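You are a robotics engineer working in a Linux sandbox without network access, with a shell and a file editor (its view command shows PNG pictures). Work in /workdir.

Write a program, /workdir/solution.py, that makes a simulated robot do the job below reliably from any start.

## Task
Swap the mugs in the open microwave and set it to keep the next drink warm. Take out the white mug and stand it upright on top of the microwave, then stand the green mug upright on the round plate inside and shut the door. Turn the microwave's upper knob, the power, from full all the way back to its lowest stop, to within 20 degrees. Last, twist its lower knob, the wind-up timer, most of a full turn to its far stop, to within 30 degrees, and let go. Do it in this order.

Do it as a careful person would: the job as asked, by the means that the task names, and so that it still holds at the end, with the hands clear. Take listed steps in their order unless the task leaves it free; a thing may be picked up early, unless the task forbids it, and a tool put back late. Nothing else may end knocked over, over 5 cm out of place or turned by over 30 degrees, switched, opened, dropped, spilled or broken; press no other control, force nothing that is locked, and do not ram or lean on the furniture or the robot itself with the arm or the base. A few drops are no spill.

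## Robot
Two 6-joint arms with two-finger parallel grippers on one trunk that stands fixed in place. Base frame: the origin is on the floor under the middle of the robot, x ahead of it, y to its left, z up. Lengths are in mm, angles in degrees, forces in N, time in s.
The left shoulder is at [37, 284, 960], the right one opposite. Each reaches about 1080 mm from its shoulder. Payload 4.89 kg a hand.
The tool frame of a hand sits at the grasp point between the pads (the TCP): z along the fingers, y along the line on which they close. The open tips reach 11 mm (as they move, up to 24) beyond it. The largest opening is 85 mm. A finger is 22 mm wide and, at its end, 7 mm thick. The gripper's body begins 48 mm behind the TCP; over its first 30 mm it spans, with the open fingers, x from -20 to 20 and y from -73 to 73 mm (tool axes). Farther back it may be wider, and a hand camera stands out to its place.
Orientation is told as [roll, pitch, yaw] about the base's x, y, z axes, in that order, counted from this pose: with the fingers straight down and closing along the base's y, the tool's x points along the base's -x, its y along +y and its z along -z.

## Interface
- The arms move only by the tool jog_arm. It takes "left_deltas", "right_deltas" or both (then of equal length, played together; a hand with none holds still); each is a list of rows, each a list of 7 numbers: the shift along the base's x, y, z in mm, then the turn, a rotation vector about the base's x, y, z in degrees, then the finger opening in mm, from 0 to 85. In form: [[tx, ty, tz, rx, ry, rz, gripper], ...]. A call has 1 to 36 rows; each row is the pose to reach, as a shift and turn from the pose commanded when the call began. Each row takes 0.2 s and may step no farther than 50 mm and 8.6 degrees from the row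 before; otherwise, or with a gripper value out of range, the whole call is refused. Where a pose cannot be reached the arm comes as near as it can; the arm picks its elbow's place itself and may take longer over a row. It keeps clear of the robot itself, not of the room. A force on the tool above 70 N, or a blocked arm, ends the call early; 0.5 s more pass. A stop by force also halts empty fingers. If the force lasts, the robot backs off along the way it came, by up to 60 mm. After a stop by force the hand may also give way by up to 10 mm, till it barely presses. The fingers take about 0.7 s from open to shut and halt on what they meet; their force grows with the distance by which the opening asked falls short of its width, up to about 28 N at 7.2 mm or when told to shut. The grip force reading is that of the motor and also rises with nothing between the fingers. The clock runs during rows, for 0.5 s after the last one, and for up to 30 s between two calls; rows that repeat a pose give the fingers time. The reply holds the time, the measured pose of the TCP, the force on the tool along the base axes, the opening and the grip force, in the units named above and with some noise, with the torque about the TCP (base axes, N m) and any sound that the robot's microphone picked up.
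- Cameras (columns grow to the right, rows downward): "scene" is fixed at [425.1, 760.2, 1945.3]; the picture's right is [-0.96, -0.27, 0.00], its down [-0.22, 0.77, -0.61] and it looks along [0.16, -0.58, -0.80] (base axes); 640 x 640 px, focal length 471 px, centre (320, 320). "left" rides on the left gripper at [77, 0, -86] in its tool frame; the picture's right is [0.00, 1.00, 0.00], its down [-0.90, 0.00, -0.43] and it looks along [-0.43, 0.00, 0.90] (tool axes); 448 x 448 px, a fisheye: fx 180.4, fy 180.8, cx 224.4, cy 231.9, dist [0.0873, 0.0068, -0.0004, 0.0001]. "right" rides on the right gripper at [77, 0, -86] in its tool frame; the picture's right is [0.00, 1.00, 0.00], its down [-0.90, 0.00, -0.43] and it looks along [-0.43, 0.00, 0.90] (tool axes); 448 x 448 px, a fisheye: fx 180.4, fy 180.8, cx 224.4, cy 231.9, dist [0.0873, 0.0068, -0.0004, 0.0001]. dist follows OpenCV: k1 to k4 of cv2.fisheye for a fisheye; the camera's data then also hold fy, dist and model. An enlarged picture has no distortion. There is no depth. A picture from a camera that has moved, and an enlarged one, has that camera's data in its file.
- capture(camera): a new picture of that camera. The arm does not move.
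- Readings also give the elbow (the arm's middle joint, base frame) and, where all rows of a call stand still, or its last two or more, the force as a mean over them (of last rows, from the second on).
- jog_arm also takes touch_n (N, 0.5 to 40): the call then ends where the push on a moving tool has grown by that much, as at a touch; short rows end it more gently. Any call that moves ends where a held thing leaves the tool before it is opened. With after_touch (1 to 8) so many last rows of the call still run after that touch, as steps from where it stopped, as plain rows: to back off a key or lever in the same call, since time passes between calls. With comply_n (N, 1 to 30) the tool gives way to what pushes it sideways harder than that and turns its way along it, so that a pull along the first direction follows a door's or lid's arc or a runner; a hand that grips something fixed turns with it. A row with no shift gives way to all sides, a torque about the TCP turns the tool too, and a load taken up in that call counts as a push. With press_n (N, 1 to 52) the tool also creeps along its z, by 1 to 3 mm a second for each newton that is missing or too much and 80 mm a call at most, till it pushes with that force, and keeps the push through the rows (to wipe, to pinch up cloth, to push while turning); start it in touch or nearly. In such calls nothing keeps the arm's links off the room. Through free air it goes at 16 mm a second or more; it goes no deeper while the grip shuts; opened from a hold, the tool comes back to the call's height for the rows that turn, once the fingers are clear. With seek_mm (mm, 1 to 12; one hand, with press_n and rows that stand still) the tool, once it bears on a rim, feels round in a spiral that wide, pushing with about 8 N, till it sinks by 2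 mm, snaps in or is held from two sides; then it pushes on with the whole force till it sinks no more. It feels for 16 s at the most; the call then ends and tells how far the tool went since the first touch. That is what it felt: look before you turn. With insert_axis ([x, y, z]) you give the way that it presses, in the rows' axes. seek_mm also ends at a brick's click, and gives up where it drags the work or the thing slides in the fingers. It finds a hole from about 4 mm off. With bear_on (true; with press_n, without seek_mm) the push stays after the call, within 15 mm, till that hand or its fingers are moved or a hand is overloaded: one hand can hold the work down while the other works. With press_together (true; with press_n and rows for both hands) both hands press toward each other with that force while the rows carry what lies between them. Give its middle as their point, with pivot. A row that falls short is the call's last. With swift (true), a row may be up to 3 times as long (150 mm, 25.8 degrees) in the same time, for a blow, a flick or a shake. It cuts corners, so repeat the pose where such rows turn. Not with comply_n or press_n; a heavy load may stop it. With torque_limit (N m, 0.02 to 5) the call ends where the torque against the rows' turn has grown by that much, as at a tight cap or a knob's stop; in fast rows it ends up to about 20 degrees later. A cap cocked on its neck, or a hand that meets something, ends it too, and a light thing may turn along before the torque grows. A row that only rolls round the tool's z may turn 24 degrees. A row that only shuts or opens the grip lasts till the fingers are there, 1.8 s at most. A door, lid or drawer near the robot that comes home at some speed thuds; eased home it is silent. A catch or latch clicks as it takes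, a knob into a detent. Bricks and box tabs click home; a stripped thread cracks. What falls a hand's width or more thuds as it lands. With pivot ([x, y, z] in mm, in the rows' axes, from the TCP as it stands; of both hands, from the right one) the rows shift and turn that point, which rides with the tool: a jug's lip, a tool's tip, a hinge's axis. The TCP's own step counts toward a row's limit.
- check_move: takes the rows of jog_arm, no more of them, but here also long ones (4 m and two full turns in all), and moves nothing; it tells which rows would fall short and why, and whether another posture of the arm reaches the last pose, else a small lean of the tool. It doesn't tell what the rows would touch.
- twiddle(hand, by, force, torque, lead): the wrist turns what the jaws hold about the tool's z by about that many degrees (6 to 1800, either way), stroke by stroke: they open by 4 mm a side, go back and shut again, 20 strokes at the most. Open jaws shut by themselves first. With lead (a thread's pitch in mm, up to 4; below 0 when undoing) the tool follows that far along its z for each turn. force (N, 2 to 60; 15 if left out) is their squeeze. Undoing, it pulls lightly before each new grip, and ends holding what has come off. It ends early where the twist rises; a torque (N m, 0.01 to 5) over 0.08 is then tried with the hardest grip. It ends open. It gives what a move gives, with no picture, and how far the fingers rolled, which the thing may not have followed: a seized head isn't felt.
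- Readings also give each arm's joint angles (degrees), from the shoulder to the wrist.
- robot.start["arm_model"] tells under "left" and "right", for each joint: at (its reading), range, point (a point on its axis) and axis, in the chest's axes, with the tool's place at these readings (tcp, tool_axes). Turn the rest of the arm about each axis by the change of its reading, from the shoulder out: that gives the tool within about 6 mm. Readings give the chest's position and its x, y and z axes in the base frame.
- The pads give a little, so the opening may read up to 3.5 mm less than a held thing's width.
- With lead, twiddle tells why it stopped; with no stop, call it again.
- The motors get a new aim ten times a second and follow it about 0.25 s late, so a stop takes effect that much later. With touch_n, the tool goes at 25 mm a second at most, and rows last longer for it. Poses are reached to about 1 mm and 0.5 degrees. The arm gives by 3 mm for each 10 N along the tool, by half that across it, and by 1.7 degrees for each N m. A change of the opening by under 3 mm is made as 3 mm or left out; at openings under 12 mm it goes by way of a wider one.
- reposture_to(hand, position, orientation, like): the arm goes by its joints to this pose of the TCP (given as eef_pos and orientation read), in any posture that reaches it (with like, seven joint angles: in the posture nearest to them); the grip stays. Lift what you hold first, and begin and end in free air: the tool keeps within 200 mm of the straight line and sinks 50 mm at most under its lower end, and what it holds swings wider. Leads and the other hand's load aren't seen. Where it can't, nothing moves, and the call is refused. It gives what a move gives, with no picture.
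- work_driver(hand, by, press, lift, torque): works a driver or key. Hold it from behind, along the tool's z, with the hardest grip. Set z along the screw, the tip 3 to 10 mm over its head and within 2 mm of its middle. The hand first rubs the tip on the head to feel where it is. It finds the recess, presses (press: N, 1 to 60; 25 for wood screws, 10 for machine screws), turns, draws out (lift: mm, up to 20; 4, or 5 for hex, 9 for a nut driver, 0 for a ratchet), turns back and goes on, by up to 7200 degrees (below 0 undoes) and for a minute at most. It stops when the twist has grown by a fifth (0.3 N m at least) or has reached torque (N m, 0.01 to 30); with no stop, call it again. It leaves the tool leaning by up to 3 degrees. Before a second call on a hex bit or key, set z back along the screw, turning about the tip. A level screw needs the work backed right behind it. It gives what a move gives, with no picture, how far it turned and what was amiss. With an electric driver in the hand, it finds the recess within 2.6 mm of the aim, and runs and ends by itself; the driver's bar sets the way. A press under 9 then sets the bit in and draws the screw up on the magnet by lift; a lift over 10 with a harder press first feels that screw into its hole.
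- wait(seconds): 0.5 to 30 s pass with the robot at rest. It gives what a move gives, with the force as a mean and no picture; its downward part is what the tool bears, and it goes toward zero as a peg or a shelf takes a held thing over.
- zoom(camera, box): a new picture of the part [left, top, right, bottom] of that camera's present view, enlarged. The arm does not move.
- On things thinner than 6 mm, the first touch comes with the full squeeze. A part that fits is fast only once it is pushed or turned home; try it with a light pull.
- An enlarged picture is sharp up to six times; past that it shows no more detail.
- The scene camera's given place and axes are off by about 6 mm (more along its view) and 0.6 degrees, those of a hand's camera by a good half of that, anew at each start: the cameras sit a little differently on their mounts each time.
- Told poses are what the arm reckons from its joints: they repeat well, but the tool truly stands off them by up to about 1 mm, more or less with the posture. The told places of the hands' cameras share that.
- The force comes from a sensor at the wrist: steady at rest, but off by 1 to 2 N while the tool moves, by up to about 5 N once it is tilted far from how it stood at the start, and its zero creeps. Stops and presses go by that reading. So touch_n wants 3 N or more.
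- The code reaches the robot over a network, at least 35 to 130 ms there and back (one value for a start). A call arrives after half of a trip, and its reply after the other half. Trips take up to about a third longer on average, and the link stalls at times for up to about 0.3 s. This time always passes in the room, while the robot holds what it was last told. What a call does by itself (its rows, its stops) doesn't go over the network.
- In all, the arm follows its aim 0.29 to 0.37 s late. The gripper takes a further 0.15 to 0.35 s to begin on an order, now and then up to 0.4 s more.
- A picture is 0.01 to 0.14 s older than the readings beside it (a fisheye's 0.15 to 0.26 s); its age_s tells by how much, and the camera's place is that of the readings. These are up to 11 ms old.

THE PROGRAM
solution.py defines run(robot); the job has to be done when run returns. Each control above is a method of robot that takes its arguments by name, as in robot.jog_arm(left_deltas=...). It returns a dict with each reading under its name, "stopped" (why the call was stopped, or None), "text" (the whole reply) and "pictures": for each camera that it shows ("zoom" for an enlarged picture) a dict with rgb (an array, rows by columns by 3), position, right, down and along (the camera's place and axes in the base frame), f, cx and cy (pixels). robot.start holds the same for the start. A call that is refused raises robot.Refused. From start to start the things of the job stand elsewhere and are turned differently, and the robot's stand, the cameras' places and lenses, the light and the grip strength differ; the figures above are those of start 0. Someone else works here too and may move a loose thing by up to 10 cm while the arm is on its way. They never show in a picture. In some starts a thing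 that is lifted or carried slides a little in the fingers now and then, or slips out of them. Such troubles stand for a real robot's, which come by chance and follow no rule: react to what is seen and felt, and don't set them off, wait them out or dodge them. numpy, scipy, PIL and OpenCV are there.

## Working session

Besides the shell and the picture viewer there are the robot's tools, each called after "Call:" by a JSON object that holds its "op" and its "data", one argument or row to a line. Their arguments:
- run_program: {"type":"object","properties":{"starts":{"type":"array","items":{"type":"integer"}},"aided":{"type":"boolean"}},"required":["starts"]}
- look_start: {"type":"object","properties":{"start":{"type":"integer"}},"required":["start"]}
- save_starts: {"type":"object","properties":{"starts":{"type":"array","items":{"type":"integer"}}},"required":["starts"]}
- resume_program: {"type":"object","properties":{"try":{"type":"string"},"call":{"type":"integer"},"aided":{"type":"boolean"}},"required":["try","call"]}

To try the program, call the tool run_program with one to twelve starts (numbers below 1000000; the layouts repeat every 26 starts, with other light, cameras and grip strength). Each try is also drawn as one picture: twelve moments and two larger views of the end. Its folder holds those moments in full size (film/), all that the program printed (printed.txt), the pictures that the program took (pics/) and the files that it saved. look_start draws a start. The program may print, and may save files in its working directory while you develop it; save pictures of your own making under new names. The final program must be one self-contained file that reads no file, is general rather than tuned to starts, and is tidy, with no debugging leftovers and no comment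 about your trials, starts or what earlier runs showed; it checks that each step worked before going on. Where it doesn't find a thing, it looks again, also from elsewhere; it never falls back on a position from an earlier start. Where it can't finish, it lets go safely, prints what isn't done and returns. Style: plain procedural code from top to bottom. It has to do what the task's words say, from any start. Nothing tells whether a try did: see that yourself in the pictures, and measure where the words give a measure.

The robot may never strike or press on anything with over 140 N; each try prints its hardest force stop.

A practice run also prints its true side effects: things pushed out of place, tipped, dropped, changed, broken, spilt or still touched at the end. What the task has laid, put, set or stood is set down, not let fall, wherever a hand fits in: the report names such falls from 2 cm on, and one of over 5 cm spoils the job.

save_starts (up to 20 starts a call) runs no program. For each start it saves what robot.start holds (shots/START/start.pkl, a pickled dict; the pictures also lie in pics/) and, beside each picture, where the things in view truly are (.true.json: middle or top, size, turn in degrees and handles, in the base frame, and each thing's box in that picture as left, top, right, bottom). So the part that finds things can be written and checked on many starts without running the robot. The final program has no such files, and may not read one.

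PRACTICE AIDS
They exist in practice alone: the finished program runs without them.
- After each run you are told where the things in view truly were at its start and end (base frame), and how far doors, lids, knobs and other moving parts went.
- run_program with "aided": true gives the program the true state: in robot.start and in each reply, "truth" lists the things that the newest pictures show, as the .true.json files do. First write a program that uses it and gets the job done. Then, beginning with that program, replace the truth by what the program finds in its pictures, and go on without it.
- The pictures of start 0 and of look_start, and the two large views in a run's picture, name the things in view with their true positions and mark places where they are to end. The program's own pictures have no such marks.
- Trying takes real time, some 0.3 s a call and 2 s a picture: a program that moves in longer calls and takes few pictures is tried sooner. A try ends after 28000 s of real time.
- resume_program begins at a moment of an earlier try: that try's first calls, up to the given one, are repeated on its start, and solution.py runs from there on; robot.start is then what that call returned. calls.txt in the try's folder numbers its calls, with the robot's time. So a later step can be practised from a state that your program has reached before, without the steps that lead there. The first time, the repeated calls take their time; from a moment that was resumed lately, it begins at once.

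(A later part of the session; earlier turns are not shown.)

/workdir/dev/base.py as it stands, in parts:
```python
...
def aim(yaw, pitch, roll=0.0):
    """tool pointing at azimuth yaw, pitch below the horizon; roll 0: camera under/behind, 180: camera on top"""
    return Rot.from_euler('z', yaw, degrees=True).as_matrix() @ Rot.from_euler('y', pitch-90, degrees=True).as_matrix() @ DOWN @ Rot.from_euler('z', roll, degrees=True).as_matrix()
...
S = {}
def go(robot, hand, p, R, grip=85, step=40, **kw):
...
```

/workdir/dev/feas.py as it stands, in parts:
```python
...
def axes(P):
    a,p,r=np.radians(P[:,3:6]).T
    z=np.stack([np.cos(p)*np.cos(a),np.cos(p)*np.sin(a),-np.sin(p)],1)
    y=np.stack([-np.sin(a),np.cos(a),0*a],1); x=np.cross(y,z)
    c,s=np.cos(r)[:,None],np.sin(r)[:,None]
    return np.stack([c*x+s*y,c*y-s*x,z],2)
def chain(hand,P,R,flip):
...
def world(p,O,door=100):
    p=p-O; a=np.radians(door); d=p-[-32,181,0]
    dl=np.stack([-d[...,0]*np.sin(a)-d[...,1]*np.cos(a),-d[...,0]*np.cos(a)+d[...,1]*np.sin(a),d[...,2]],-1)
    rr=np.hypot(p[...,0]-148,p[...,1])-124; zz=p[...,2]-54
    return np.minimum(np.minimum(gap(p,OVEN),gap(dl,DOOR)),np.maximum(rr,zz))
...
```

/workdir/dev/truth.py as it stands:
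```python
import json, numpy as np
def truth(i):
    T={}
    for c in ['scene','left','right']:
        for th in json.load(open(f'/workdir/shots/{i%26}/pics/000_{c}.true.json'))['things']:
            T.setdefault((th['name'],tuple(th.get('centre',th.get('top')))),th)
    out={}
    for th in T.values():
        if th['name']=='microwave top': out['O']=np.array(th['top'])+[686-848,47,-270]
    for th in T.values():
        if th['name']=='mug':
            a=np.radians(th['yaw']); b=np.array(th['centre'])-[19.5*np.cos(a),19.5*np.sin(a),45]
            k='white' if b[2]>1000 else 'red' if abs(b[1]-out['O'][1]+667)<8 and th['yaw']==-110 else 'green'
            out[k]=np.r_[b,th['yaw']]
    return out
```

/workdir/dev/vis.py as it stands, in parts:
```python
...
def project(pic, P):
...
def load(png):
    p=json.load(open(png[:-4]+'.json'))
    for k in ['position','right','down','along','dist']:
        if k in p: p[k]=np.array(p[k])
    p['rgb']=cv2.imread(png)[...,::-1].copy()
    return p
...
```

View /workdir/dev/m1.png

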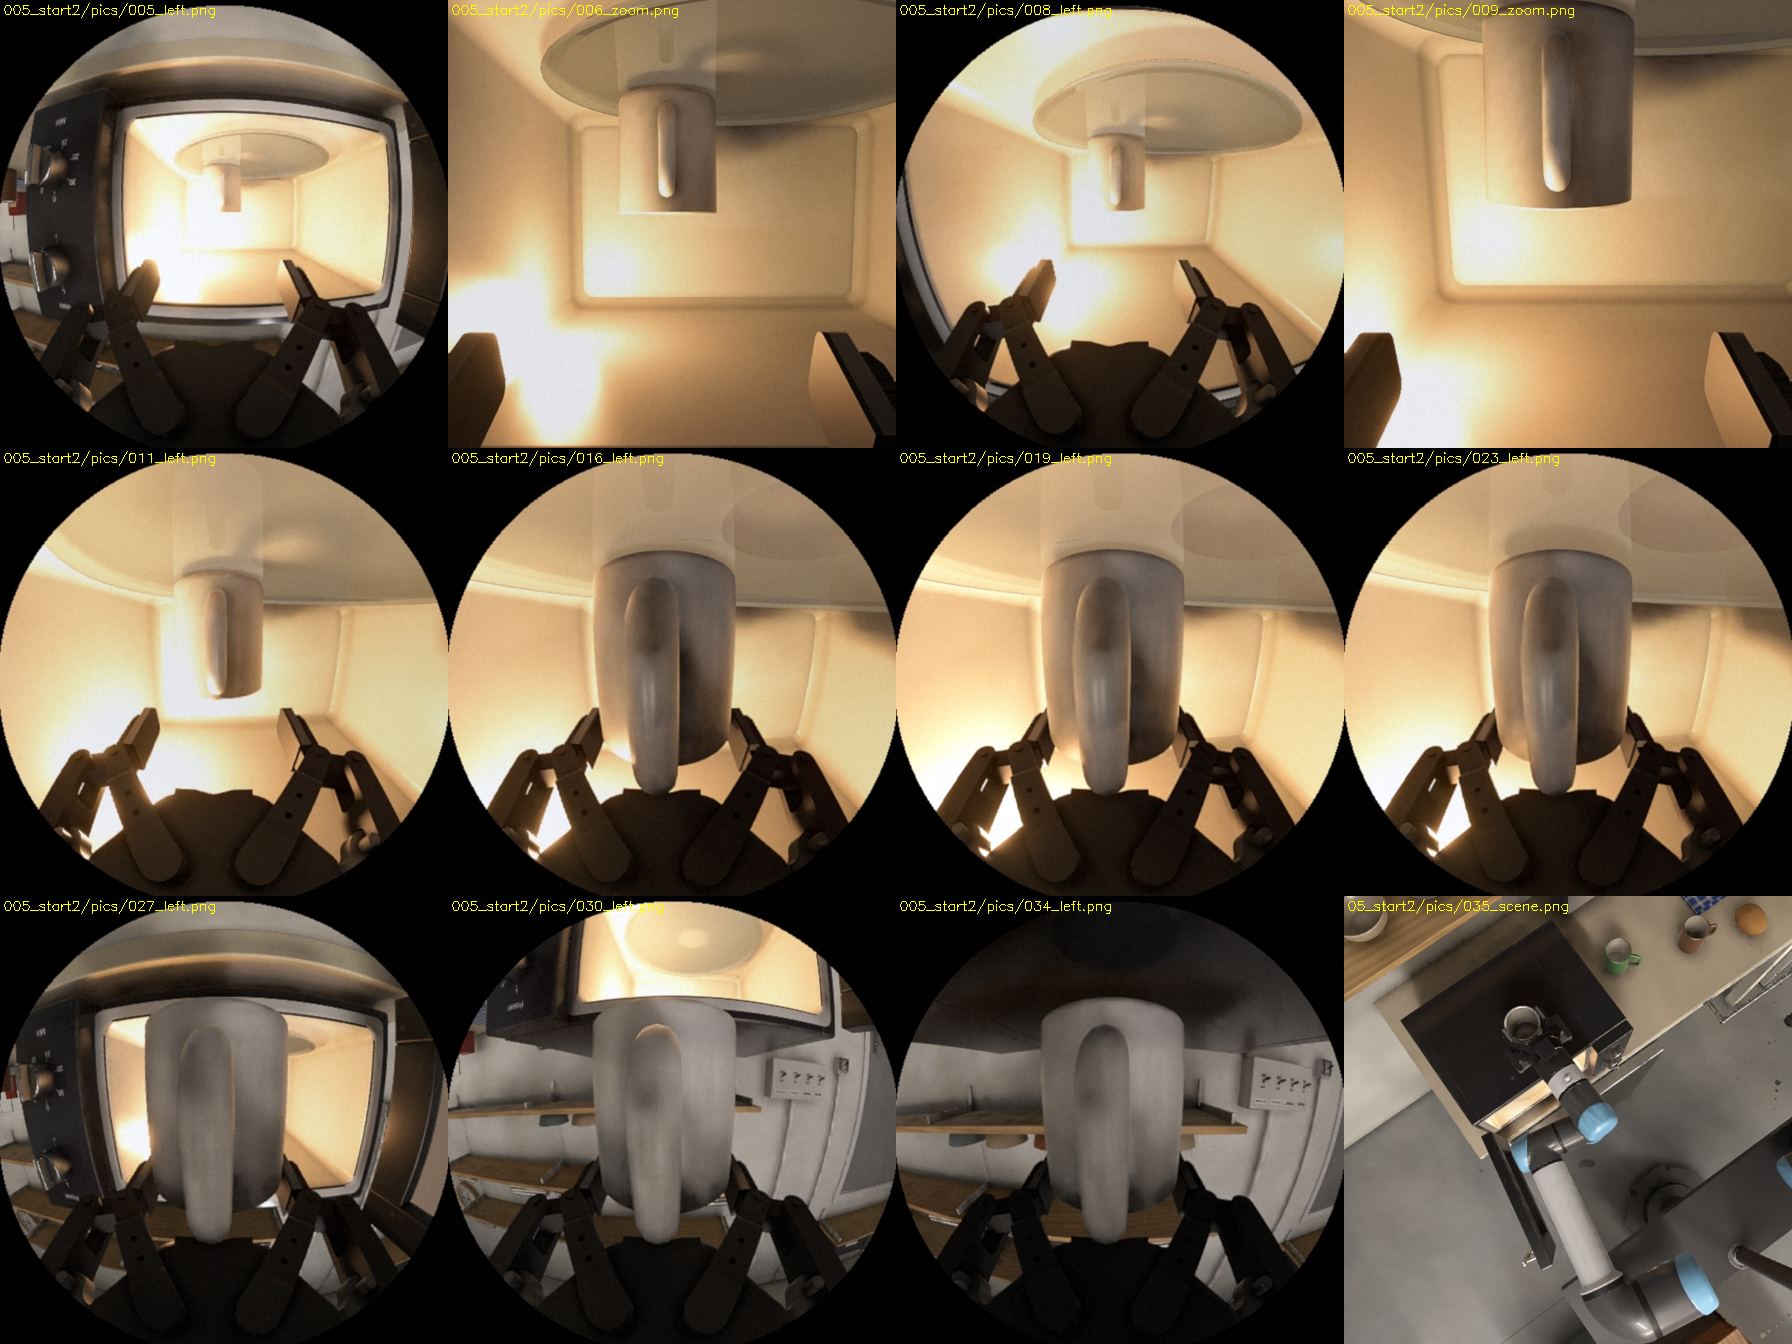

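```bash
cd /workdir && ls runs/005_start2/film; cat > dev/t3.py <<'E'
import sys; sys.path.insert(0,'dev')
from feas import *
from vis import *
O=np.array([686,247,980.])
P=np.array([[872,195,1125.5,0,10,0]]); R=axes(P)
q,ok,pts,rad=chain('left',P,R,False)
print(q); g=world(pts,O)-rad
for p,r,x in zip(pts[0],rad,g[0]):
    if x<40: print(np.round(p),r,round(x,1))
def over(png,P,hand,crop,s):
    pic=load(png); P=np.array([P],float); R=axes(P); q,ok,pts,rad=chain(hand,P,R,False)
    im=cv2.resize(pic['rgb'][...,::-1],None,fx=s,fy=s,interpolation=cv2.INTER_CUBIC); im=(255*(im/255.)**0.6).astype(np.uint8)
    for p,r in zip(pts[0],rad):
        u,v=(project(pic,p)+0.5)*s-0.5; cv2.circle(im,(int(u),int(v)),int(r*pic['f']*s/((p-pic['position'])@pic['along'])),(0,255,0),1)
    x,y,w=[int(c*s) for c in crop]; return im[y:y+w,x:x+w]
a=over('runs/005_start2/pics/035_scene.png',[780.7,200,1369.7,0,10,0],'left',(160,130,300),3)
b=over('runs/003_start0/pics/023_zoom.png',[560.5,25.5,1169.4,0,25,0],'left',(0,0,448),900/448)
cv2.imwrite('dev/m1.png',np.hstack([a[:899],b[:899]]))
E
python3 dev/t3.py
```

```text
00_0s.png
01_6s.png
02_14s.png
03_14s.png
04_19s.png
05_25s.png
06_31s.png
07_32s.png
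08_38s.png
09_38s.png
10_42s.png
11_42s.png
[[  8.85592317  38.20283594  86.80717447 204.89183643  98.72032492
    1.54980132]]
[ 416.  357. 1225.] 40 39.8
[ 441.  354. 1207.] 40 39.3
[ 465.  350. 1190.] 40 38.8
[ 489.  346. 1173.] 40 38.3
[ 514.  342. 1156.] 40 37.8
[ 538.  338. 1138.] 40 37.3
[ 563.  335. 1121.] 40 36.8
[ 587.  331. 1104.] 40 36.4
[ 611.  327. 1086.] 40 35.9
[ 636.  323. 1069.] 40 35.2
[ 639.  343. 1069.] 40 15.4
[ 635.  319. 1069.] 40 35.7
[ 631.  295. 1069.] 40 38.3
[ 635.  195. 1177.] 40 25.5
[ 638.  195. 1167.] 40 31.2
[ 661.  195. 1163.] 40 21.5
[ 685.  195. 1158.] 40 20.5
[ 709.  195. 1154.] 40 24.7
[ 732.  195. 1150.] 40 28.8
```

View /workdir/dev/m1.png

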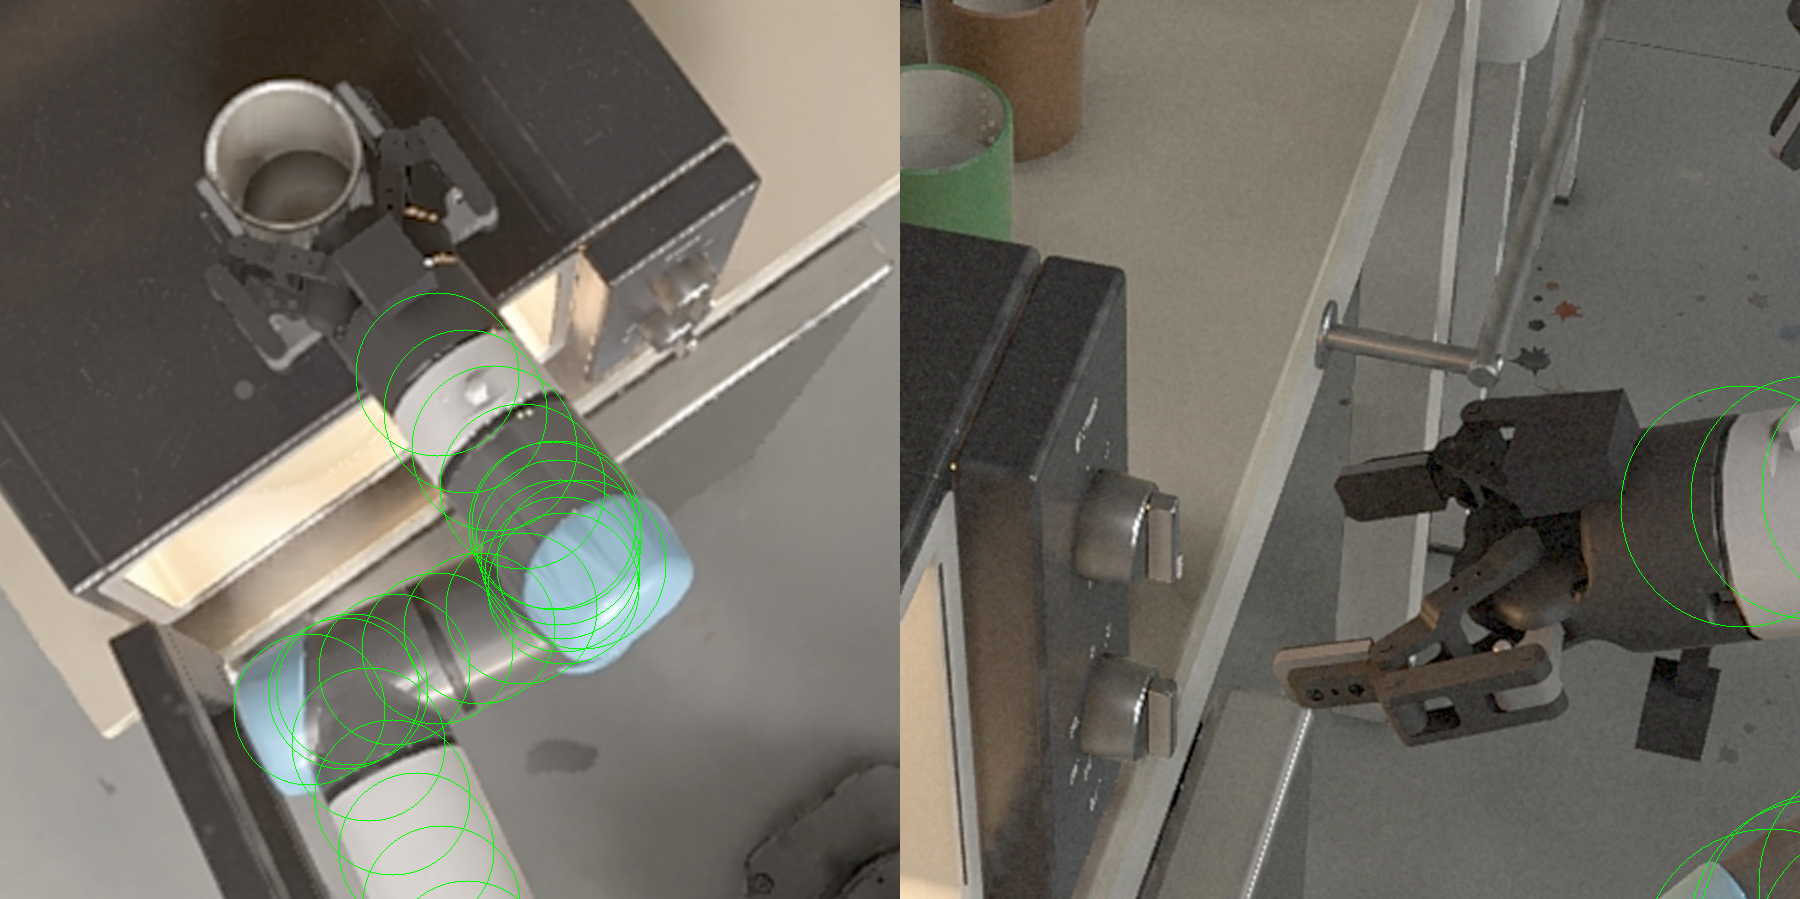

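View /workdir/runs/005_start2/film.png

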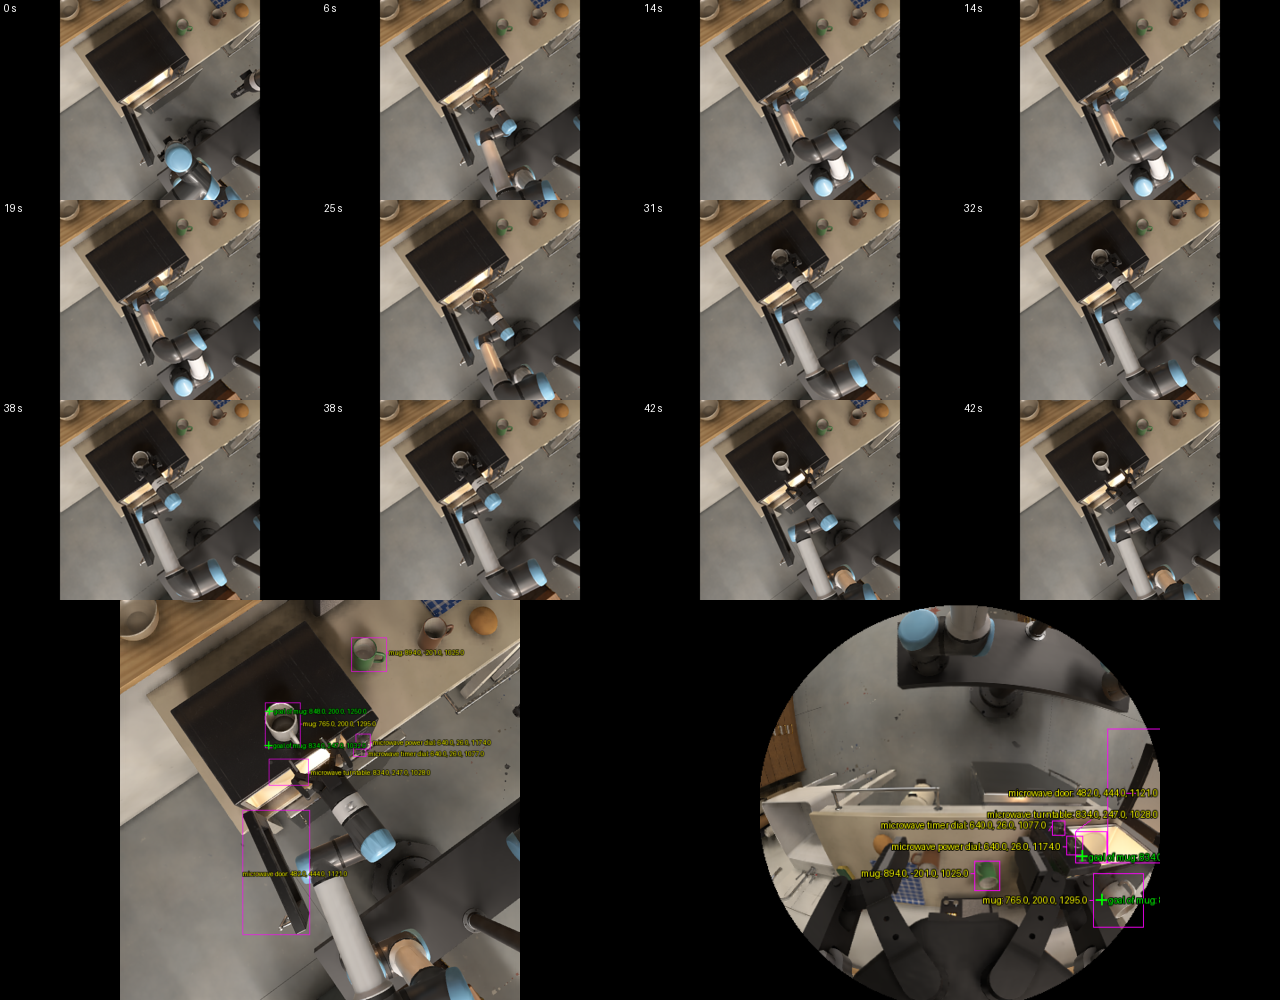

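```bash
cd /workdir && cat dev/base.py > solution.py && cat >> solution.py <<'E'
def extra(r): return [l for l in r['text'].split('\n') if not l.startswith(('left_','right_','chest','time','left joints','right joints'))]
def probe(robot, name, p0, R, d, n):
    go(robot,'left',p0,R,step=20)
    f0=np.array(robot.wait(seconds=0.5)['left_contact_force'])
    for k in range(n):
        S['r']=r=robot.jog_arm(left_deltas=[[*map(float,d),0,0,0,85]])
        df=np.array(r['left_contact_force'])-f0
        if extra(r) or np.linalg.norm(df)>4:
            print(name,'HIT',r['left_eef_pos'],r['left_orientation'],np.round(df,1),extra(r)); break
    else: print(name,'free to',r['left_eef_pos'])
    go(robot,'left',p0,R,step=20)
def run(robot):
    S['r']=robot.start
    R=aim(0,10)
    go(robot,'left',[600,190,1364],R)
    go(robot,'left',[600,190,1130],R)
    probe(robot,'door far',[600,220,1130],R,(0,3,0),25)
    probe(robot,'door mid',[720,200,1130],R,(0,3,0),25)
    probe(robot,'door near',[820,180,1130],R,(0,3,0),25)
    probe(robot,'deep',[850,180,1125],R,(3,0,0),25)
    probe(robot,'up',[820,180,1130],R,(0,0,2),25)
    probe(robot,'down',[850,180,1122],R,(0,0,-2),25)
    probe(robot,'right',[820,178,1130],R,(0,-2,0),25)
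    go(robot,'left',[600,190,1130],R)
E
```

```text
(no output)
```

Call:
{"op": "resume_program", "data": {
  "try": "005_start2",
  "call": 36,
  "aided": true
}}

```text
start 2: the program ran to its end; ended at 87 s after 43 calls; force stops 0; side effects: none; picture: runs/006_start2/film.png
truly, at the start (base frame, mm): mug middle [856.0, 195.0, 1077.0], turned 180.0 degrees; microwave top top [848.0, 200.0, 1250.0], turned -90.0 degrees; mug middle [894.0, -201.0, 1025.0], turned -136.0 degrees; microwave plate top [834.0, 247.0, 1032.0], turned -90.0 degrees; microwave door middle [482.0, 444.0, 1121.0], turned to 100.0 degrees (shut 0.0, open 100.0); microwave power dial middle [640.0, 26.0, 1174.0], turned to 180.0 degrees (shut 0.0, open 180.0); microwave timer dial middle [640.0, 26.0, 1077.0], turned to 0.0 degrees (shut 0.0, open 300.0)
truly, at the end (base frame, mm): mug middle [765.0, 200.0, 1295.0], turned 180.0 degrees; mug middle [894.0, -201.0, 1025.0], turned -136.0 degrees; microwave plate top [834.0, 247.0, 1032.0], turned -90.0 degrees; microwave door middle [482.0, 444.0, 1121.0], turned to 100.0 degrees (shut 0.0, open 100.0); microwave power dial middle [640.0, 26.0, 1174.0], turned to 180.0 degrees (shut 0.0, open 180.0); microwave timer dial middle [640.0, 26.0, 1077.0], turned to 0.0 degrees (shut 0.0, open 300.0); microwave turntable middle [834.0, 247.0, 1028.0], turned to 0.1 degrees (shut 0.0, open 90.0)
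truly, parts that move: microwave door turns from 0 (shut) to 100 (open) degrees: 100 at the start, 100 to 100 on the way, 100 at the end; microwave power dial turns from 0 (shut) to 180 (open) degrees: 180 at the start, 180 to 180 on the way, 180 at the end; microwave timer dial turns from 0 (shut) to 300 (open) degrees: 0 at the start, 0 to 0 on the way, 0 at the end; microwave turntable turns from 0 (shut) to 90 (open) degrees: -0 at the start, -0 to 0.1 on the way, 0.1 at the end
1.3, 22.5, 0.0, 112.6, 214.7, 101.5, 1.8] stop None F [-4.3, -0.7, 4.8] M [0.01, 0.65, 0.21] w 85.1 t 64.8 []
left to [ 820  180 1130] -> [819.8, 180.4, 1129.2] [11.1, 33.2, 0.0, 95.2, 208.2, 100.8, 1.9] stop None F [-4.1, -0.6, 4.8] M [-0.01, 0.66, 0.2] w 85.1 t 66.7 []
door near HIT [819.4, 183.1, 1129.1] [0.0, -80.1, -0.1] [ 0.2 -0.3 -0.3] ['hardest press of base, trunk or arm so far: 51 N']
left to [ 820  180 1130] -> [819.9, 180.5, 1130.2] [11.1, 33.1, 0.0, 95.1, 208.1, 100.8, 1.9] stop None F [-4.4, -0.1, 4.2] M [-0.03, 0.56, 0.13] w 85.1 t 69.6 []
left to [ 850  180 1125] -> [850.1, 179.5, 1125.4] [10.8, 36.7, 0.0, 89.6, 206.0, 101.1, 2.0] stop None F [-4.2, -0.4, 4.4] M [-0.04, 0.61, 0.18] w 85.1 t 70.7 []
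deep HIT [853.5, 179.8, 1125.4] [0.0, -80.0, 0.4] [ 0.  -0.5  0.4] ['hardest press of base, trunk or arm so far: 51 N']
left to [ 850  180 1125] -> [849.7, 180.3, 1125.1] [10.6, 36.5, 0.0, 89.9, 206.3, 100.3, 1.8] stop None F [-4.1, -0.6, 5.0] M [0.0, 0.69, 0.21] w 85.1 t 73.5 []
left to [ 820  180 1130] -> [820.5, 179.4, 1129.7] [11.2, 33.2, 0.0, 95.0, 208.0, 100.9, 1.9] stop None F [-3.9, -1.0, 4.9] M [0.0, 0.67, 0.26] w 85.1 t 74.6 []
up HIT [820.4, 179.3, 1131.8] [0.0, -80.0, -0.1] [ 0.3 -0.1  0. ] ['hardest press of base, trunk or arm so far: 51 N']
left to [ 820  180 1130] -> [819.9, 180.7, 1129.5] [11.1, 33.1, 0.0, 95.1, 208.1, 100.8, 1.9] stop None F [-3.6, -0.3, 5.1] M [-0.01, 0.69, 0.17] w 85.1 t 77.5 []
left to [ 850  180 1122] -> [849.7, 180.0, 1122.4] [10.6, 36.8, 0.0, 90.0, 206.6, 100.4, 1.8] stop None F [-3.9, -0.6, 4.5] M [-0.03, 0.62, 0.2] w 85.1 t 78.6 []
down HIT [849.7, 179.7, 1120.3] [0.0, -80.0, 0.4] [ 0.1 -0.4  0.1] ['hardest press of base, trunk or arm so far: 51 N']
left to [ 850  180 1122] -> [849.6, 180.0, 1122.2] [10.6, 36.8, 0.0, 90.0, 206.5, 100.4, 1.8] stop None F [-4.1, -1.2, 4.5] M [0.0, 0.6, 0.28] w 85.1 t 81.5 []
left to [ 820  178 1130] -> [820.4, 177.7, 1129.6] [11.4, 33.3, 0.0, 94.8, 207.9, 101.1, 2.0] stop None F [-3.7, -0.8, 4.7] M [0.01, 0.66, 0.22] w 85.1 t 82.6 []
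right HIT [820.9, 176.3, 1129.6] [0.0, -80.0, -0.1] [ 0.2  0.2 -0.3] ['hardest press of base, trunk or arm so far: 51 N']
left to [ 820  178 1130] -> [819.8, 177.9, 1130.4] [11.4, 33.2, 0.0, 94.9, 207.8, 101.1, 2.0] stop None F [-3.5, -0.8, 4.7] M [0.01, 0.64, 0.24] w 85.1 t 85.5 []
left to [ 600  190 1130] -> [599.4, 190.0, 1130.3] [16.6, 11.7, 0.0, 128.8, 220.1, 106.2, 2.9] stop None F [-3.7, -0.8, 4.3] M [-0.01, 0.59, 0.24] w 85.1 t 87.3 []
```

```bash
cd /workdir && cut -c1-260 runs/006_start2/printed.txt | head -12
```

```text
left to [ 600  190 1364] -> [599.4, 189.8, 1363.6] [16.6, -6.6, 0.0, 107.6, 180.6, 106.2, 3.2] stop None F [-3.6, -0.8, 4.4] M [0.0, 0.62, 0.22] w 85.1 t 42.9 []
left to [ 600  190 1130] -> [599.4, 190.7, 1130.9] [16.5, 11.8, 0.0, 128.8, 220.6, 106.1, 2.8] stop None F [-3.8, -0.4, 4.7] M [-0.01, 0.65, 0.19] w 85.1 t 44.8 []
left to [ 600  220 1130] -> [600.6, 220.0, 1129.4] [12.0, 9.7, 0.0, 131.1, 220.1, 102.1, 2.3] stop None F [-3.6, -0.8, 4.3] M [-0.01, 0.58, 0.23] w 85.1 t 45.9 []
door far HIT [601.7, 254.4, 1129.1] [0.6, -79.5, -0.5] [0.  0.  0.7] ['the left forearm leant on something, up to 50 N', 'hardest press of base, trunk or arm so far: 50 N']
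left to [ 600  220 1130] -> [598.9, 224.2, 1131.1] [11.3, 9.2, 0.0, 131.7, 220.6, 101.2, 2.2] stop None F [-3.3, -0.7, 4.2] M [0.0, 0.61, 0.19] w 85.1 t 59.8 []
left to [ 720  200 1130] -> [720.1, 200.1, 1128.9] [11.1, 22.7, 0.0, 112.9, 215.7, 100.7, 1.9] stop None F [-4.0, -0.3, 4.6] M [-0.03, 0.63, 0.16] w 85.1 t 61.9 []
door mid HIT [720.2, 202.6, 1129.0] [-0.2, -80.3, -0.1] [-0.3 -0.3 -0.2] ['hardest press of base, trunk or arm so far: 51 N']
left to [ 720  200 1130] -> [720.3, 200.1, 1130.9] [11.3, 22.5, 0.0, 112.6, 214.7, 101.5, 1.8] stop None F [-4.3, -0.7, 4.8] M [0.01, 0.65, 0.21] w 85.1 t 64.8 []
left to [ 820  180 1130] -> [819.8, 180.4, 1129.2] [11.1, 33.2, 0.0, 95.2, 208.2, 100.8, 1.9] stop None F [-4.1, -0.6, 4.8] M [-0.01, 0.66, 0.2] w 85.1 t 66.7 []
door near HIT [819.4, 183.1, 1129.1] [0.0, -80.1, -0.1] [ 0.2 -0.3 -0.3] ['hardest press of base, trunk or arm so far: 51 N']
left to [ 820  180 1130] -> [819.9, 180.5, 1130.2] [11.1, 33.1, 0.0, 95.1, 208.1, 100.8, 1.9] stop None F [-4.4, -0.1, 4.2] M [-0.03, 0.56, 0.13] w 85.1 t 69.6 []
left to [ 850  180 1125] -> [850.1, 179.5, 1125.4] [10.8, 36.7, 0.0, 89.6, 206.0, 101.1, 2.0] stop None F [-4.2, -0.4, 4.4] M [-0.04, 0.61, 0.18] w 85.1 t 70.7 []
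```

```bash
cd /workdir && cat dev/base.py > solution.py && cat >> solution.py <<'E'
def extra(r): return [l for l in r['text'].split('\n') if 'leant' in l]
def probe(robot, name, p0, R, d, n):
    go(robot,'left',p0,R,step=20)
    f0=np.array(robot.wait(seconds=0.5)['left_contact_force'])
    for k in range(n):
        S['r']=r=robot.jog_arm(left_deltas=[[*map(float,d),0,0,0,85]])
        df=np.array(r['left_contact_force'])-f0
        if extra(r) or np.linalg.norm(df)>3:
            OUT.append((name,'HIT',r['left_eef_pos'],r['left_orientation'],r['left_joint angles'],np.round(df,1),extra(r))); break
    else: OUT.append((name,'free to',r['left_eef_pos']))
    go(robot,'left',p0,R,step=20)
OUT=[]
def run(robot):
    S['r']=robot.start
    R=aim(0,10)
    go(robot,'left',[600,190,1364],R)
    go(robot,'left',[600,190,1130],R)
    probe(robot,'door mid',[720,210,1130],R,(0,2,0),25)
    probe(robot,'door near',[820,190,1130],R,(0,2,0),25)
    probe(robot,'door nearer',[870,182,1130],R,(0,2,0),25)
    probe(robot,'deep',[865,180,1125],R,(2,0,0),25)
    probe(robot,'up',[820,180,1135],R,(0,0,2),25)
    probe(robot,'down',[850,180,1118],R,(0,0,-2),25)
    probe(robot,'right',[820,176,1130],R,(0,-2,0),25)
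    go(robot,'left',[600,190,1130],R)
    for o in OUT: print(*o)
E
```

```text
(no output)
```

Call:
{"op": "resume_program", "data": {
  "try": "005_start2",
  "call": 36,
  "aided": true
}}

```text
start 2: the program ran to its end; ended at 126 s after 84 calls; force stops 0; side effects: none; picture: runs/007_start2/film.png
truly, at the start (base frame, mm): mug middle [856.0, 195.0, 1077.0], turned 180.0 degrees; microwave top top [848.0, 200.0, 1250.0], turned -90.0 degrees; mug middle [894.0, -201.0, 1025.0], turned -136.0 degrees; microwave plate top [834.0, 247.0, 1032.0], turned -90.0 degrees; microwave door middle [482.0, 444.0, 1121.0], turned to 100.0 degrees (shut 0.0, open 100.0); microwave power dial middle [640.0, 26.0, 1174.0], turned to 180.0 degrees (shut 0.0, open 180.0); microwave timer dial middle [640.0, 26.0, 1077.0], turned to 0.0 degrees (shut 0.0, open 300.0)
truly, at the end (base frame, mm): mug middle [765.0, 200.0, 1295.0], turned 180.0 degrees; mug middle [894.0, -201.0, 1025.0], turned -136.0 degrees; microwave door middle [482.0, 444.0, 1121.0], turned to 100.0 degrees (shut 0.0, open 100.0); microwave power dial middle [640.0, 26.0, 1174.0], turned to 180.0 degrees (shut 0.0, open 180.0); microwave timer dial middle [640.0, 26.0, 1077.0], turned to 0.0 degrees (shut 0.0, open 300.0); microwave turntable middle [834.0, 247.0, 1028.0], turned to -0.2 degrees (shut 0.0, open 90.0)
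truly, parts that move: microwave door turns from 0 (shut) to 100 (open) degrees: 100 at the start, 100 to 100 on the way, 100 at the end; microwave power dial turns from 0 (shut) to 180 (open) degrees: 180 at the start, 180 to 180 on the way, 180 at the end; microwave timer dial turns from 0 (shut) to 300 (open) degrees: 0 at the start, 0 to 0 on the way, 0 at the end; microwave turntable turns from 0 (shut) to 90 (open) degrees: 0.1 at the start, -0.2 to 0.1 on the way, -0.2 at the end
.5] M [-0.01, 0.61, 0.2] w 85.1 t 89.2 []
left to [ 865  180 1125] -> [865.0, 180.3, 1125.3] [10.4, 38.1, 0.0, 87.0, 204.8, 100.3, 1.7] stop None F [-3.7, -0.2, 4.9] M [-0.01, 0.68, 0.13] w 85.1 t 90.1 []
left to [ 865  180 1125] -> [865.9, 179.8, 1124.6] [10.4, 38.2, 0.0, 86.9, 204.8, 100.3, 1.7] stop None F [-3.7, -0.5, 4.4] M [-0.01, 0.61, 0.19] w 85.1 t 94.8 []
left to [ 820  180 1135] -> [819.5, 179.7, 1134.7] [11.2, 32.8, 0.0, 94.9, 207.6, 101.1, 2.1] stop None F [-4.0, -0.6, 4.4] M [0.0, 0.6, 0.2] w 85.1 t 96.3 []
left to [ 820  180 1135] -> [819.3, 180.0, 1136.0] [11.2, 32.2, 0.0, 94.9, 206.1, 101.0, 2.1] stop None F [-3.6, 0.0, 4.8] M [-0.02, 0.66, 0.16] w 85.1 t 106.7 []
left to [ 850  180 1118] -> [850.0, 180.3, 1118.7] [10.6, 37.0, 0.0, 90.0, 206.8, 100.5, 1.8] stop None F [-4.3, -0.4, 4.8] M [0.0, 0.65, 0.19] w 85.1 t 107.7 []
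left to [ 850  180 1118] -> [849.5, 179.7, 1115.7] [10.8, 37.7, 0.0, 90.0, 208.3, 101.0, 2.2] stop None F [-4.0, -0.4, 4.7] M [-0.02, 0.64, 0.16] w 85.1 t 115.1 []
left to [ 820  176 1130] -> [819.8, 176.1, 1130.5] [11.6, 33.4, 0.0, 94.7, 208.1, 101.5, 1.8] stop None F [-3.5, -0.6, 4.6] M [0.0, 0.65, 0.17] w 85.1 t 116.2 []
left to [ 820  176 1130] -> [820.1, 173.4, 1129.9] [11.8, 33.6, 0.0, 94.5, 208.1, 101.7, 1.9] stop None F [-3.8, -1.2, 5.1] M [0.02, 0.69, 0.27] w 85.1 t 123.6 []
left to [ 600  190 1130] -> [599.5, 190.2, 1129.6] [16.5, 11.7, 0.0, 128.8, 219.9, 105.9, 2.9] stop None F [-3.5, -0.4, 4.6] M [0.01, 0.66, 0.18] w 85.1 t 125.5 []
door mid HIT [720.3, 231.2, 1130.3] [0.9, -80.0, -0.9] [7.2, 21.1, 0.0, 115.0, 216.1, 97.1, 1.1] [ 0.5 -0.4  0.4] ['the left forearm leant on something, up to 7 N']
door near HIT [820.0, 213.2, 1129.8] [1.0, -79.9, -1.0] [7.8, 31.7, 0.0, 97.5, 209.0, 97.7, 1.2] [-0.3 -1.2 -0.3] ['the left forearm leant on something, up to 12 N']
door nearer HIT [869.9, 204.5, 1130.2] [0.8, -79.8, -0.8] [8.0, 37.1, 0.0, 87.8, 204.6, 98.0, 1.3] [ 0.6 -0.1  0.7] ['the left forearm leant on something, up to 5 N']
deep HIT [870.5, 180.0, 1125.7] [0.6, -79.9, -0.6] [10.3, 38.7, 0.0, 85.9, 204.2, 100.2, 1.7] [ 0.2 -0.5 -0.2] ['the left forearm leant on something, up to 6 N']
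up HIT [820.4, 179.7, 1151.8] [-0.4, -80.9, 0.4] [11.2, 31.9, 0.0, 94.0, 206.6, 101.1, 1.9] [ 0.5  0.7 -5.1] []
down HIT [850.6, 180.5, 1108.0] [0.7, -79.2, -0.8] [10.6, 37.6, 0.0, 90.4, 207.1, 100.3, 1.9] [1.8 0.2 4.1] []
right HIT [819.8, 166.5, 1130.7] [0.1, -80.2, -0.3] [12.5, 33.8, 0.0, 94.0, 207.7, 102.1, 2.1] [0.  6.5 0. ] []
```

```bash
cd /workdir && cat dev/base.py > solution.py && cat >> solution.py <<'E'
def extra(r): return [l for l in r['text'].split('\n') if 'leant' in l]
def probe(robot, name, p0, R, d, n, hand='left'):
    r=go(robot,hand,p0,R,step=20)
    if extra(r): OUT.append((name,'ALREADY',extra(r))); return
    f0=np.array(robot.wait(seconds=0.5)[hand+'_contact_force'])
    for k in range(n):
        S['r']=r=robot.jog_arm(**{hand+'_deltas':[[*map(float,d),0,0,0,85]]})
        df=np.array(r[hand+'_contact_force'])-f0
        if extra(r) or np.linalg.norm(df)>3:
            OUT.append((name,'HIT',r[hand+'_eef_pos'],r[hand+'_orientation'],r[hand+'_joint angles'],np.round(df,1),extra(r))); break
    else: OUT.append((name,'free to',r[hand+'_eef_pos']))
    go(robot,hand,p0,R,step=20); robot.wait(seconds=0.5)
OUT=[]
def run(robot):
    S['r']=robot.start
    R=aim(0,10)
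    go(robot,'left',[600,190,1364],R)
    go(robot,'left',[600,190,1130],R)
    probe(robot,'deep low',[845,180,1113],R,(2,0,0),25)
    probe(robot,'deep mid',[866,180,1131],R,(2,0,0),25)
    probe(robot,'deep high',[870,180,1138],R,(2,0,0),25)
    probe(robot,'deep p13',[870,180,1120],aim(0,13),(2,0,0),25)
    probe(robot,'deep p16',[850,180,1118],aim(0,16),(2,0,0),25)
    probe(robot,'up box',[850,180,1132],R,(0,0,2),25)
    probe(robot,'up p20',[790,180,1115],aim(0,20),(0,0,2),25)
    go(robot,'left',[600,190,1130],R)
    go(robot,'left',[500,190,1400],aim(0,30))
    go(robot,'right',[700,-600,1300],aim(0,30))
    go(robot,'right',[960,-620,1200],aim(0,10))
    probe(robot,'counter',[960,-620,1130],R,(0,0,-2),35,'right')
    go(robot,'right',[760,-600,1300],aim(0,30))
    for o in OUT: print(*o)
E
```

```text
(no output)
```

Call:
{"op": "resume_program", "data": {
  "try": "005_start2",
  "call": 36,
  "aided": true
}}

```text
start 2: the program ran to its end; ended at 180 s after 133 calls; force stops 0; side effects: none; picture: runs/008_start2/film.png
truly, at the start (base frame, mm): mug middle [856.0, 195.0, 1077.0], turned 180.0 degrees; microwave top top [848.0, 200.0, 1250.0], turned -90.0 degrees; mug middle [894.0, -201.0, 1025.0], turned -136.0 degrees; microwave plate top [834.0, 247.0, 1032.0], turned -90.0 degrees; microwave door middle [482.0, 444.0, 1121.0], turned to 100.0 degrees (shut 0.0, open 100.0); microwave power dial middle [640.0, 26.0, 1174.0], turned to 180.0 degrees (shut 0.0, open 180.0); microwave timer dial middle [640.0, 26.0, 1077.0], turned to 0.0 degrees (shut 0.0, open 300.0)
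truly, at the end (base frame, mm): mug middle [765.0, 200.0, 1295.0], turned 180.0 degrees; mug middle [894.0, -201.0, 1025.0], turned -136.0 degrees; microwave door middle [482.0, 444.0, 1121.0], turned to 100.0 degrees (shut 0.0, open 100.0); microwave power dial middle [640.0, 26.0, 1174.0], turned to 180.0 degrees (shut 0.0, open 180.0); microwave timer dial middle [640.0, 26.0, 1077.0], turned to 0.0 degrees (shut 0.0, open 300.0); bread roll middle [779.0, -610.0, 1007.0]; mug middle [823.0, -438.0, 1025.0], turned -110.0 degrees; tea towel middle [1050.0, -609.0, 983.0], its own corners [[883.0, -495.0, 981.0], [885.0, -499.0, 983.0], [891.0, -498.0, 984.0], [896.0, -498.0, 986.0]], 26% lying open
truly, parts that move: microwave door turns from 0 (shut) to 100 (open) degrees: 100 at the start, 100 to 100 on the way, 100 at the end; microwave power dial turns from 0 (shut) to 180 (open) degrees: 180 at the start, 180 to 180 on the way, 180 at the end; microwave timer dial turns from 0 (shut) to 300 (open) degrees: 0 at the start, 0 to 0 on the way, 0 at the end; microwave turntable turns from 0 (shut) to 90 (open) degrees: 0.1 at the start, 0.1 to 0.1 on the way, 0.1 at the end; radio tuning knob turns from 0 (shut) to 270 (open) degrees: 0 at the start, 0 to 0 on the way, 0 at the end; radio volume knob turns from 0 (shut) to 270 (open) degrees: 0 at the start, 0 to 0 on the way, 0 at the end
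] stop None F [-3.1, -0.2, 4.3] M [0.01, 0.51, 0.13] w 85.1 t 137.3 []
left to [ 790  180 1115] -> [788.8, 179.7, 1117.2] [11.6, 26.4, 0.0, 100.0, 195.8, 100.7, 4.2] stop None F [-3.0, -0.9, 4.6] M [0.03, 0.56, 0.21] w 85.1 t 148.3 []
left to [ 600  190 1130] -> [600.2, 190.8, 1128.9] [16.5, 11.7, 0.0, 128.7, 219.6, 106.3, 3.0] stop None F [-3.6, -0.8, 4.3] M [0.01, 0.61, 0.24] w 85.1 t 151.1 []
left to [ 500  190 1400] -> [499.7, 189.9, 1400.3] [21.0, -19.2, 0.0, 98.1, 137.0, 108.5, 11.0] stop None F [-2.8, -0.6, 3.0] M [0.04, 0.23, 0.14] w 85.1 t 153.4 []
right to [ 700 -600 1300] -> [699.5, -599.7, 1299.6] [-39.4, -0.4, 0.0, 96.8, 149.6, 56.6, -22.6] stop None F [-2.1, 0.0, -0.1] M [0.07, -0.12, 0.01] w 85.1 t 156.3 []
right to [ 960 -620 1200] -> [959.8, -619.9, 1201.1] [-28.1, 42.6, 0.0, 66.3, 187.5, 62.1, -5.2] stop None F [-2.1, -1.1, -0.6] M [0.1, -0.06, 0.16] w 85.1 t 159.2 []
right to [ 960 -620 1130] -> [960.0, -620.5, 1129.5] [-27.9, 46.8, 0.0, 70.3, 196.2, 62.8, -5.2] stop None F [-1.4, -0.8, -0.4] M [0.09, 0.0, 0.12] w 85.1 t 160.9 []
right to [ 960 -620 1130] -> [960.1, -619.6, 1129.2] [-28.0, 46.7, 0.0, 70.3, 195.6, 62.3, -5.2] stop None F [-1.7, -0.9, -1.0] M [0.09, -0.1, 0.12] w 85.1 t 176.6 []
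right to [ 760 -600 1300] -> [759.8, -599.9, 1299.9] [-35.0, 7.7, 0.0, 88.5, 151.2, 60.2, -19.3] stop None F [-1.6, -0.2, -0.2] M [0.08, -0.08, 0.02] w 85.1 t 179.8 []
deep low HIT [860.3, 179.8, 1113.7] [1.0, -79.9, -0.9] [10.5, 38.6, 0.0, 88.2, 206.5, 100.4, 1.7] [-0.3  0.6 -0.2] ['the left forearm leant on something, up to 10 N']
deep mid HIT [877.7, 179.7, 1131.8] [-3.1, -80.0, 3.1] [10.2, 39.0, 0.0, 84.3, 203.1, 100.0, 2.3] [0.1 0.2 0.3] ['the left forearm leant on something, up to 4 N']
deep high HIT [896.1, 179.8, 1139.1] [1.0, -79.9, -0.9] [9.9, 40.4, 0.0, 80.3, 200.5, 99.9, 1.6] [-0.1 -0.3 -0.1] ['the left forearm leant on something, up to 4 N']
deep p13 HIT [886.1, 179.4, 1120.7] [-0.4, -76.8, 0.4] [10.1, 39.4, 0.0, 83.0, 199.0, 99.8, 2.4] [ 0.4  0.  -0.3] ['the left forearm leant on something, up to 4 N']
deep p16 free to [899.8, 179.5, 1118.5]
up box HIT [850.6, 180.1, 1151.2] [0.3, -80.6, -0.3] [10.6, 34.9, 0.0, 88.7, 204.0, 100.5, 1.7] [ 0.7  0.3 -3.2] []
up p20 HIT [790.6, 179.9, 1133.1] [0.1, -70.5, -0.2] [11.6, 25.6, 0.0, 99.1, 194.9, 100.8, 3.8] [ 1.1  0.6 -6.1] []
counter HIT [960.6, -621.1, 1101.9] [-0.7, -80.3, 0.5] [-28.0, 48.8, 0.0, 71.1, 199.0, 62.8, -5.2] [-0.2  0.   0. ] ['the right forearm leant on something, up to 4 N']
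```

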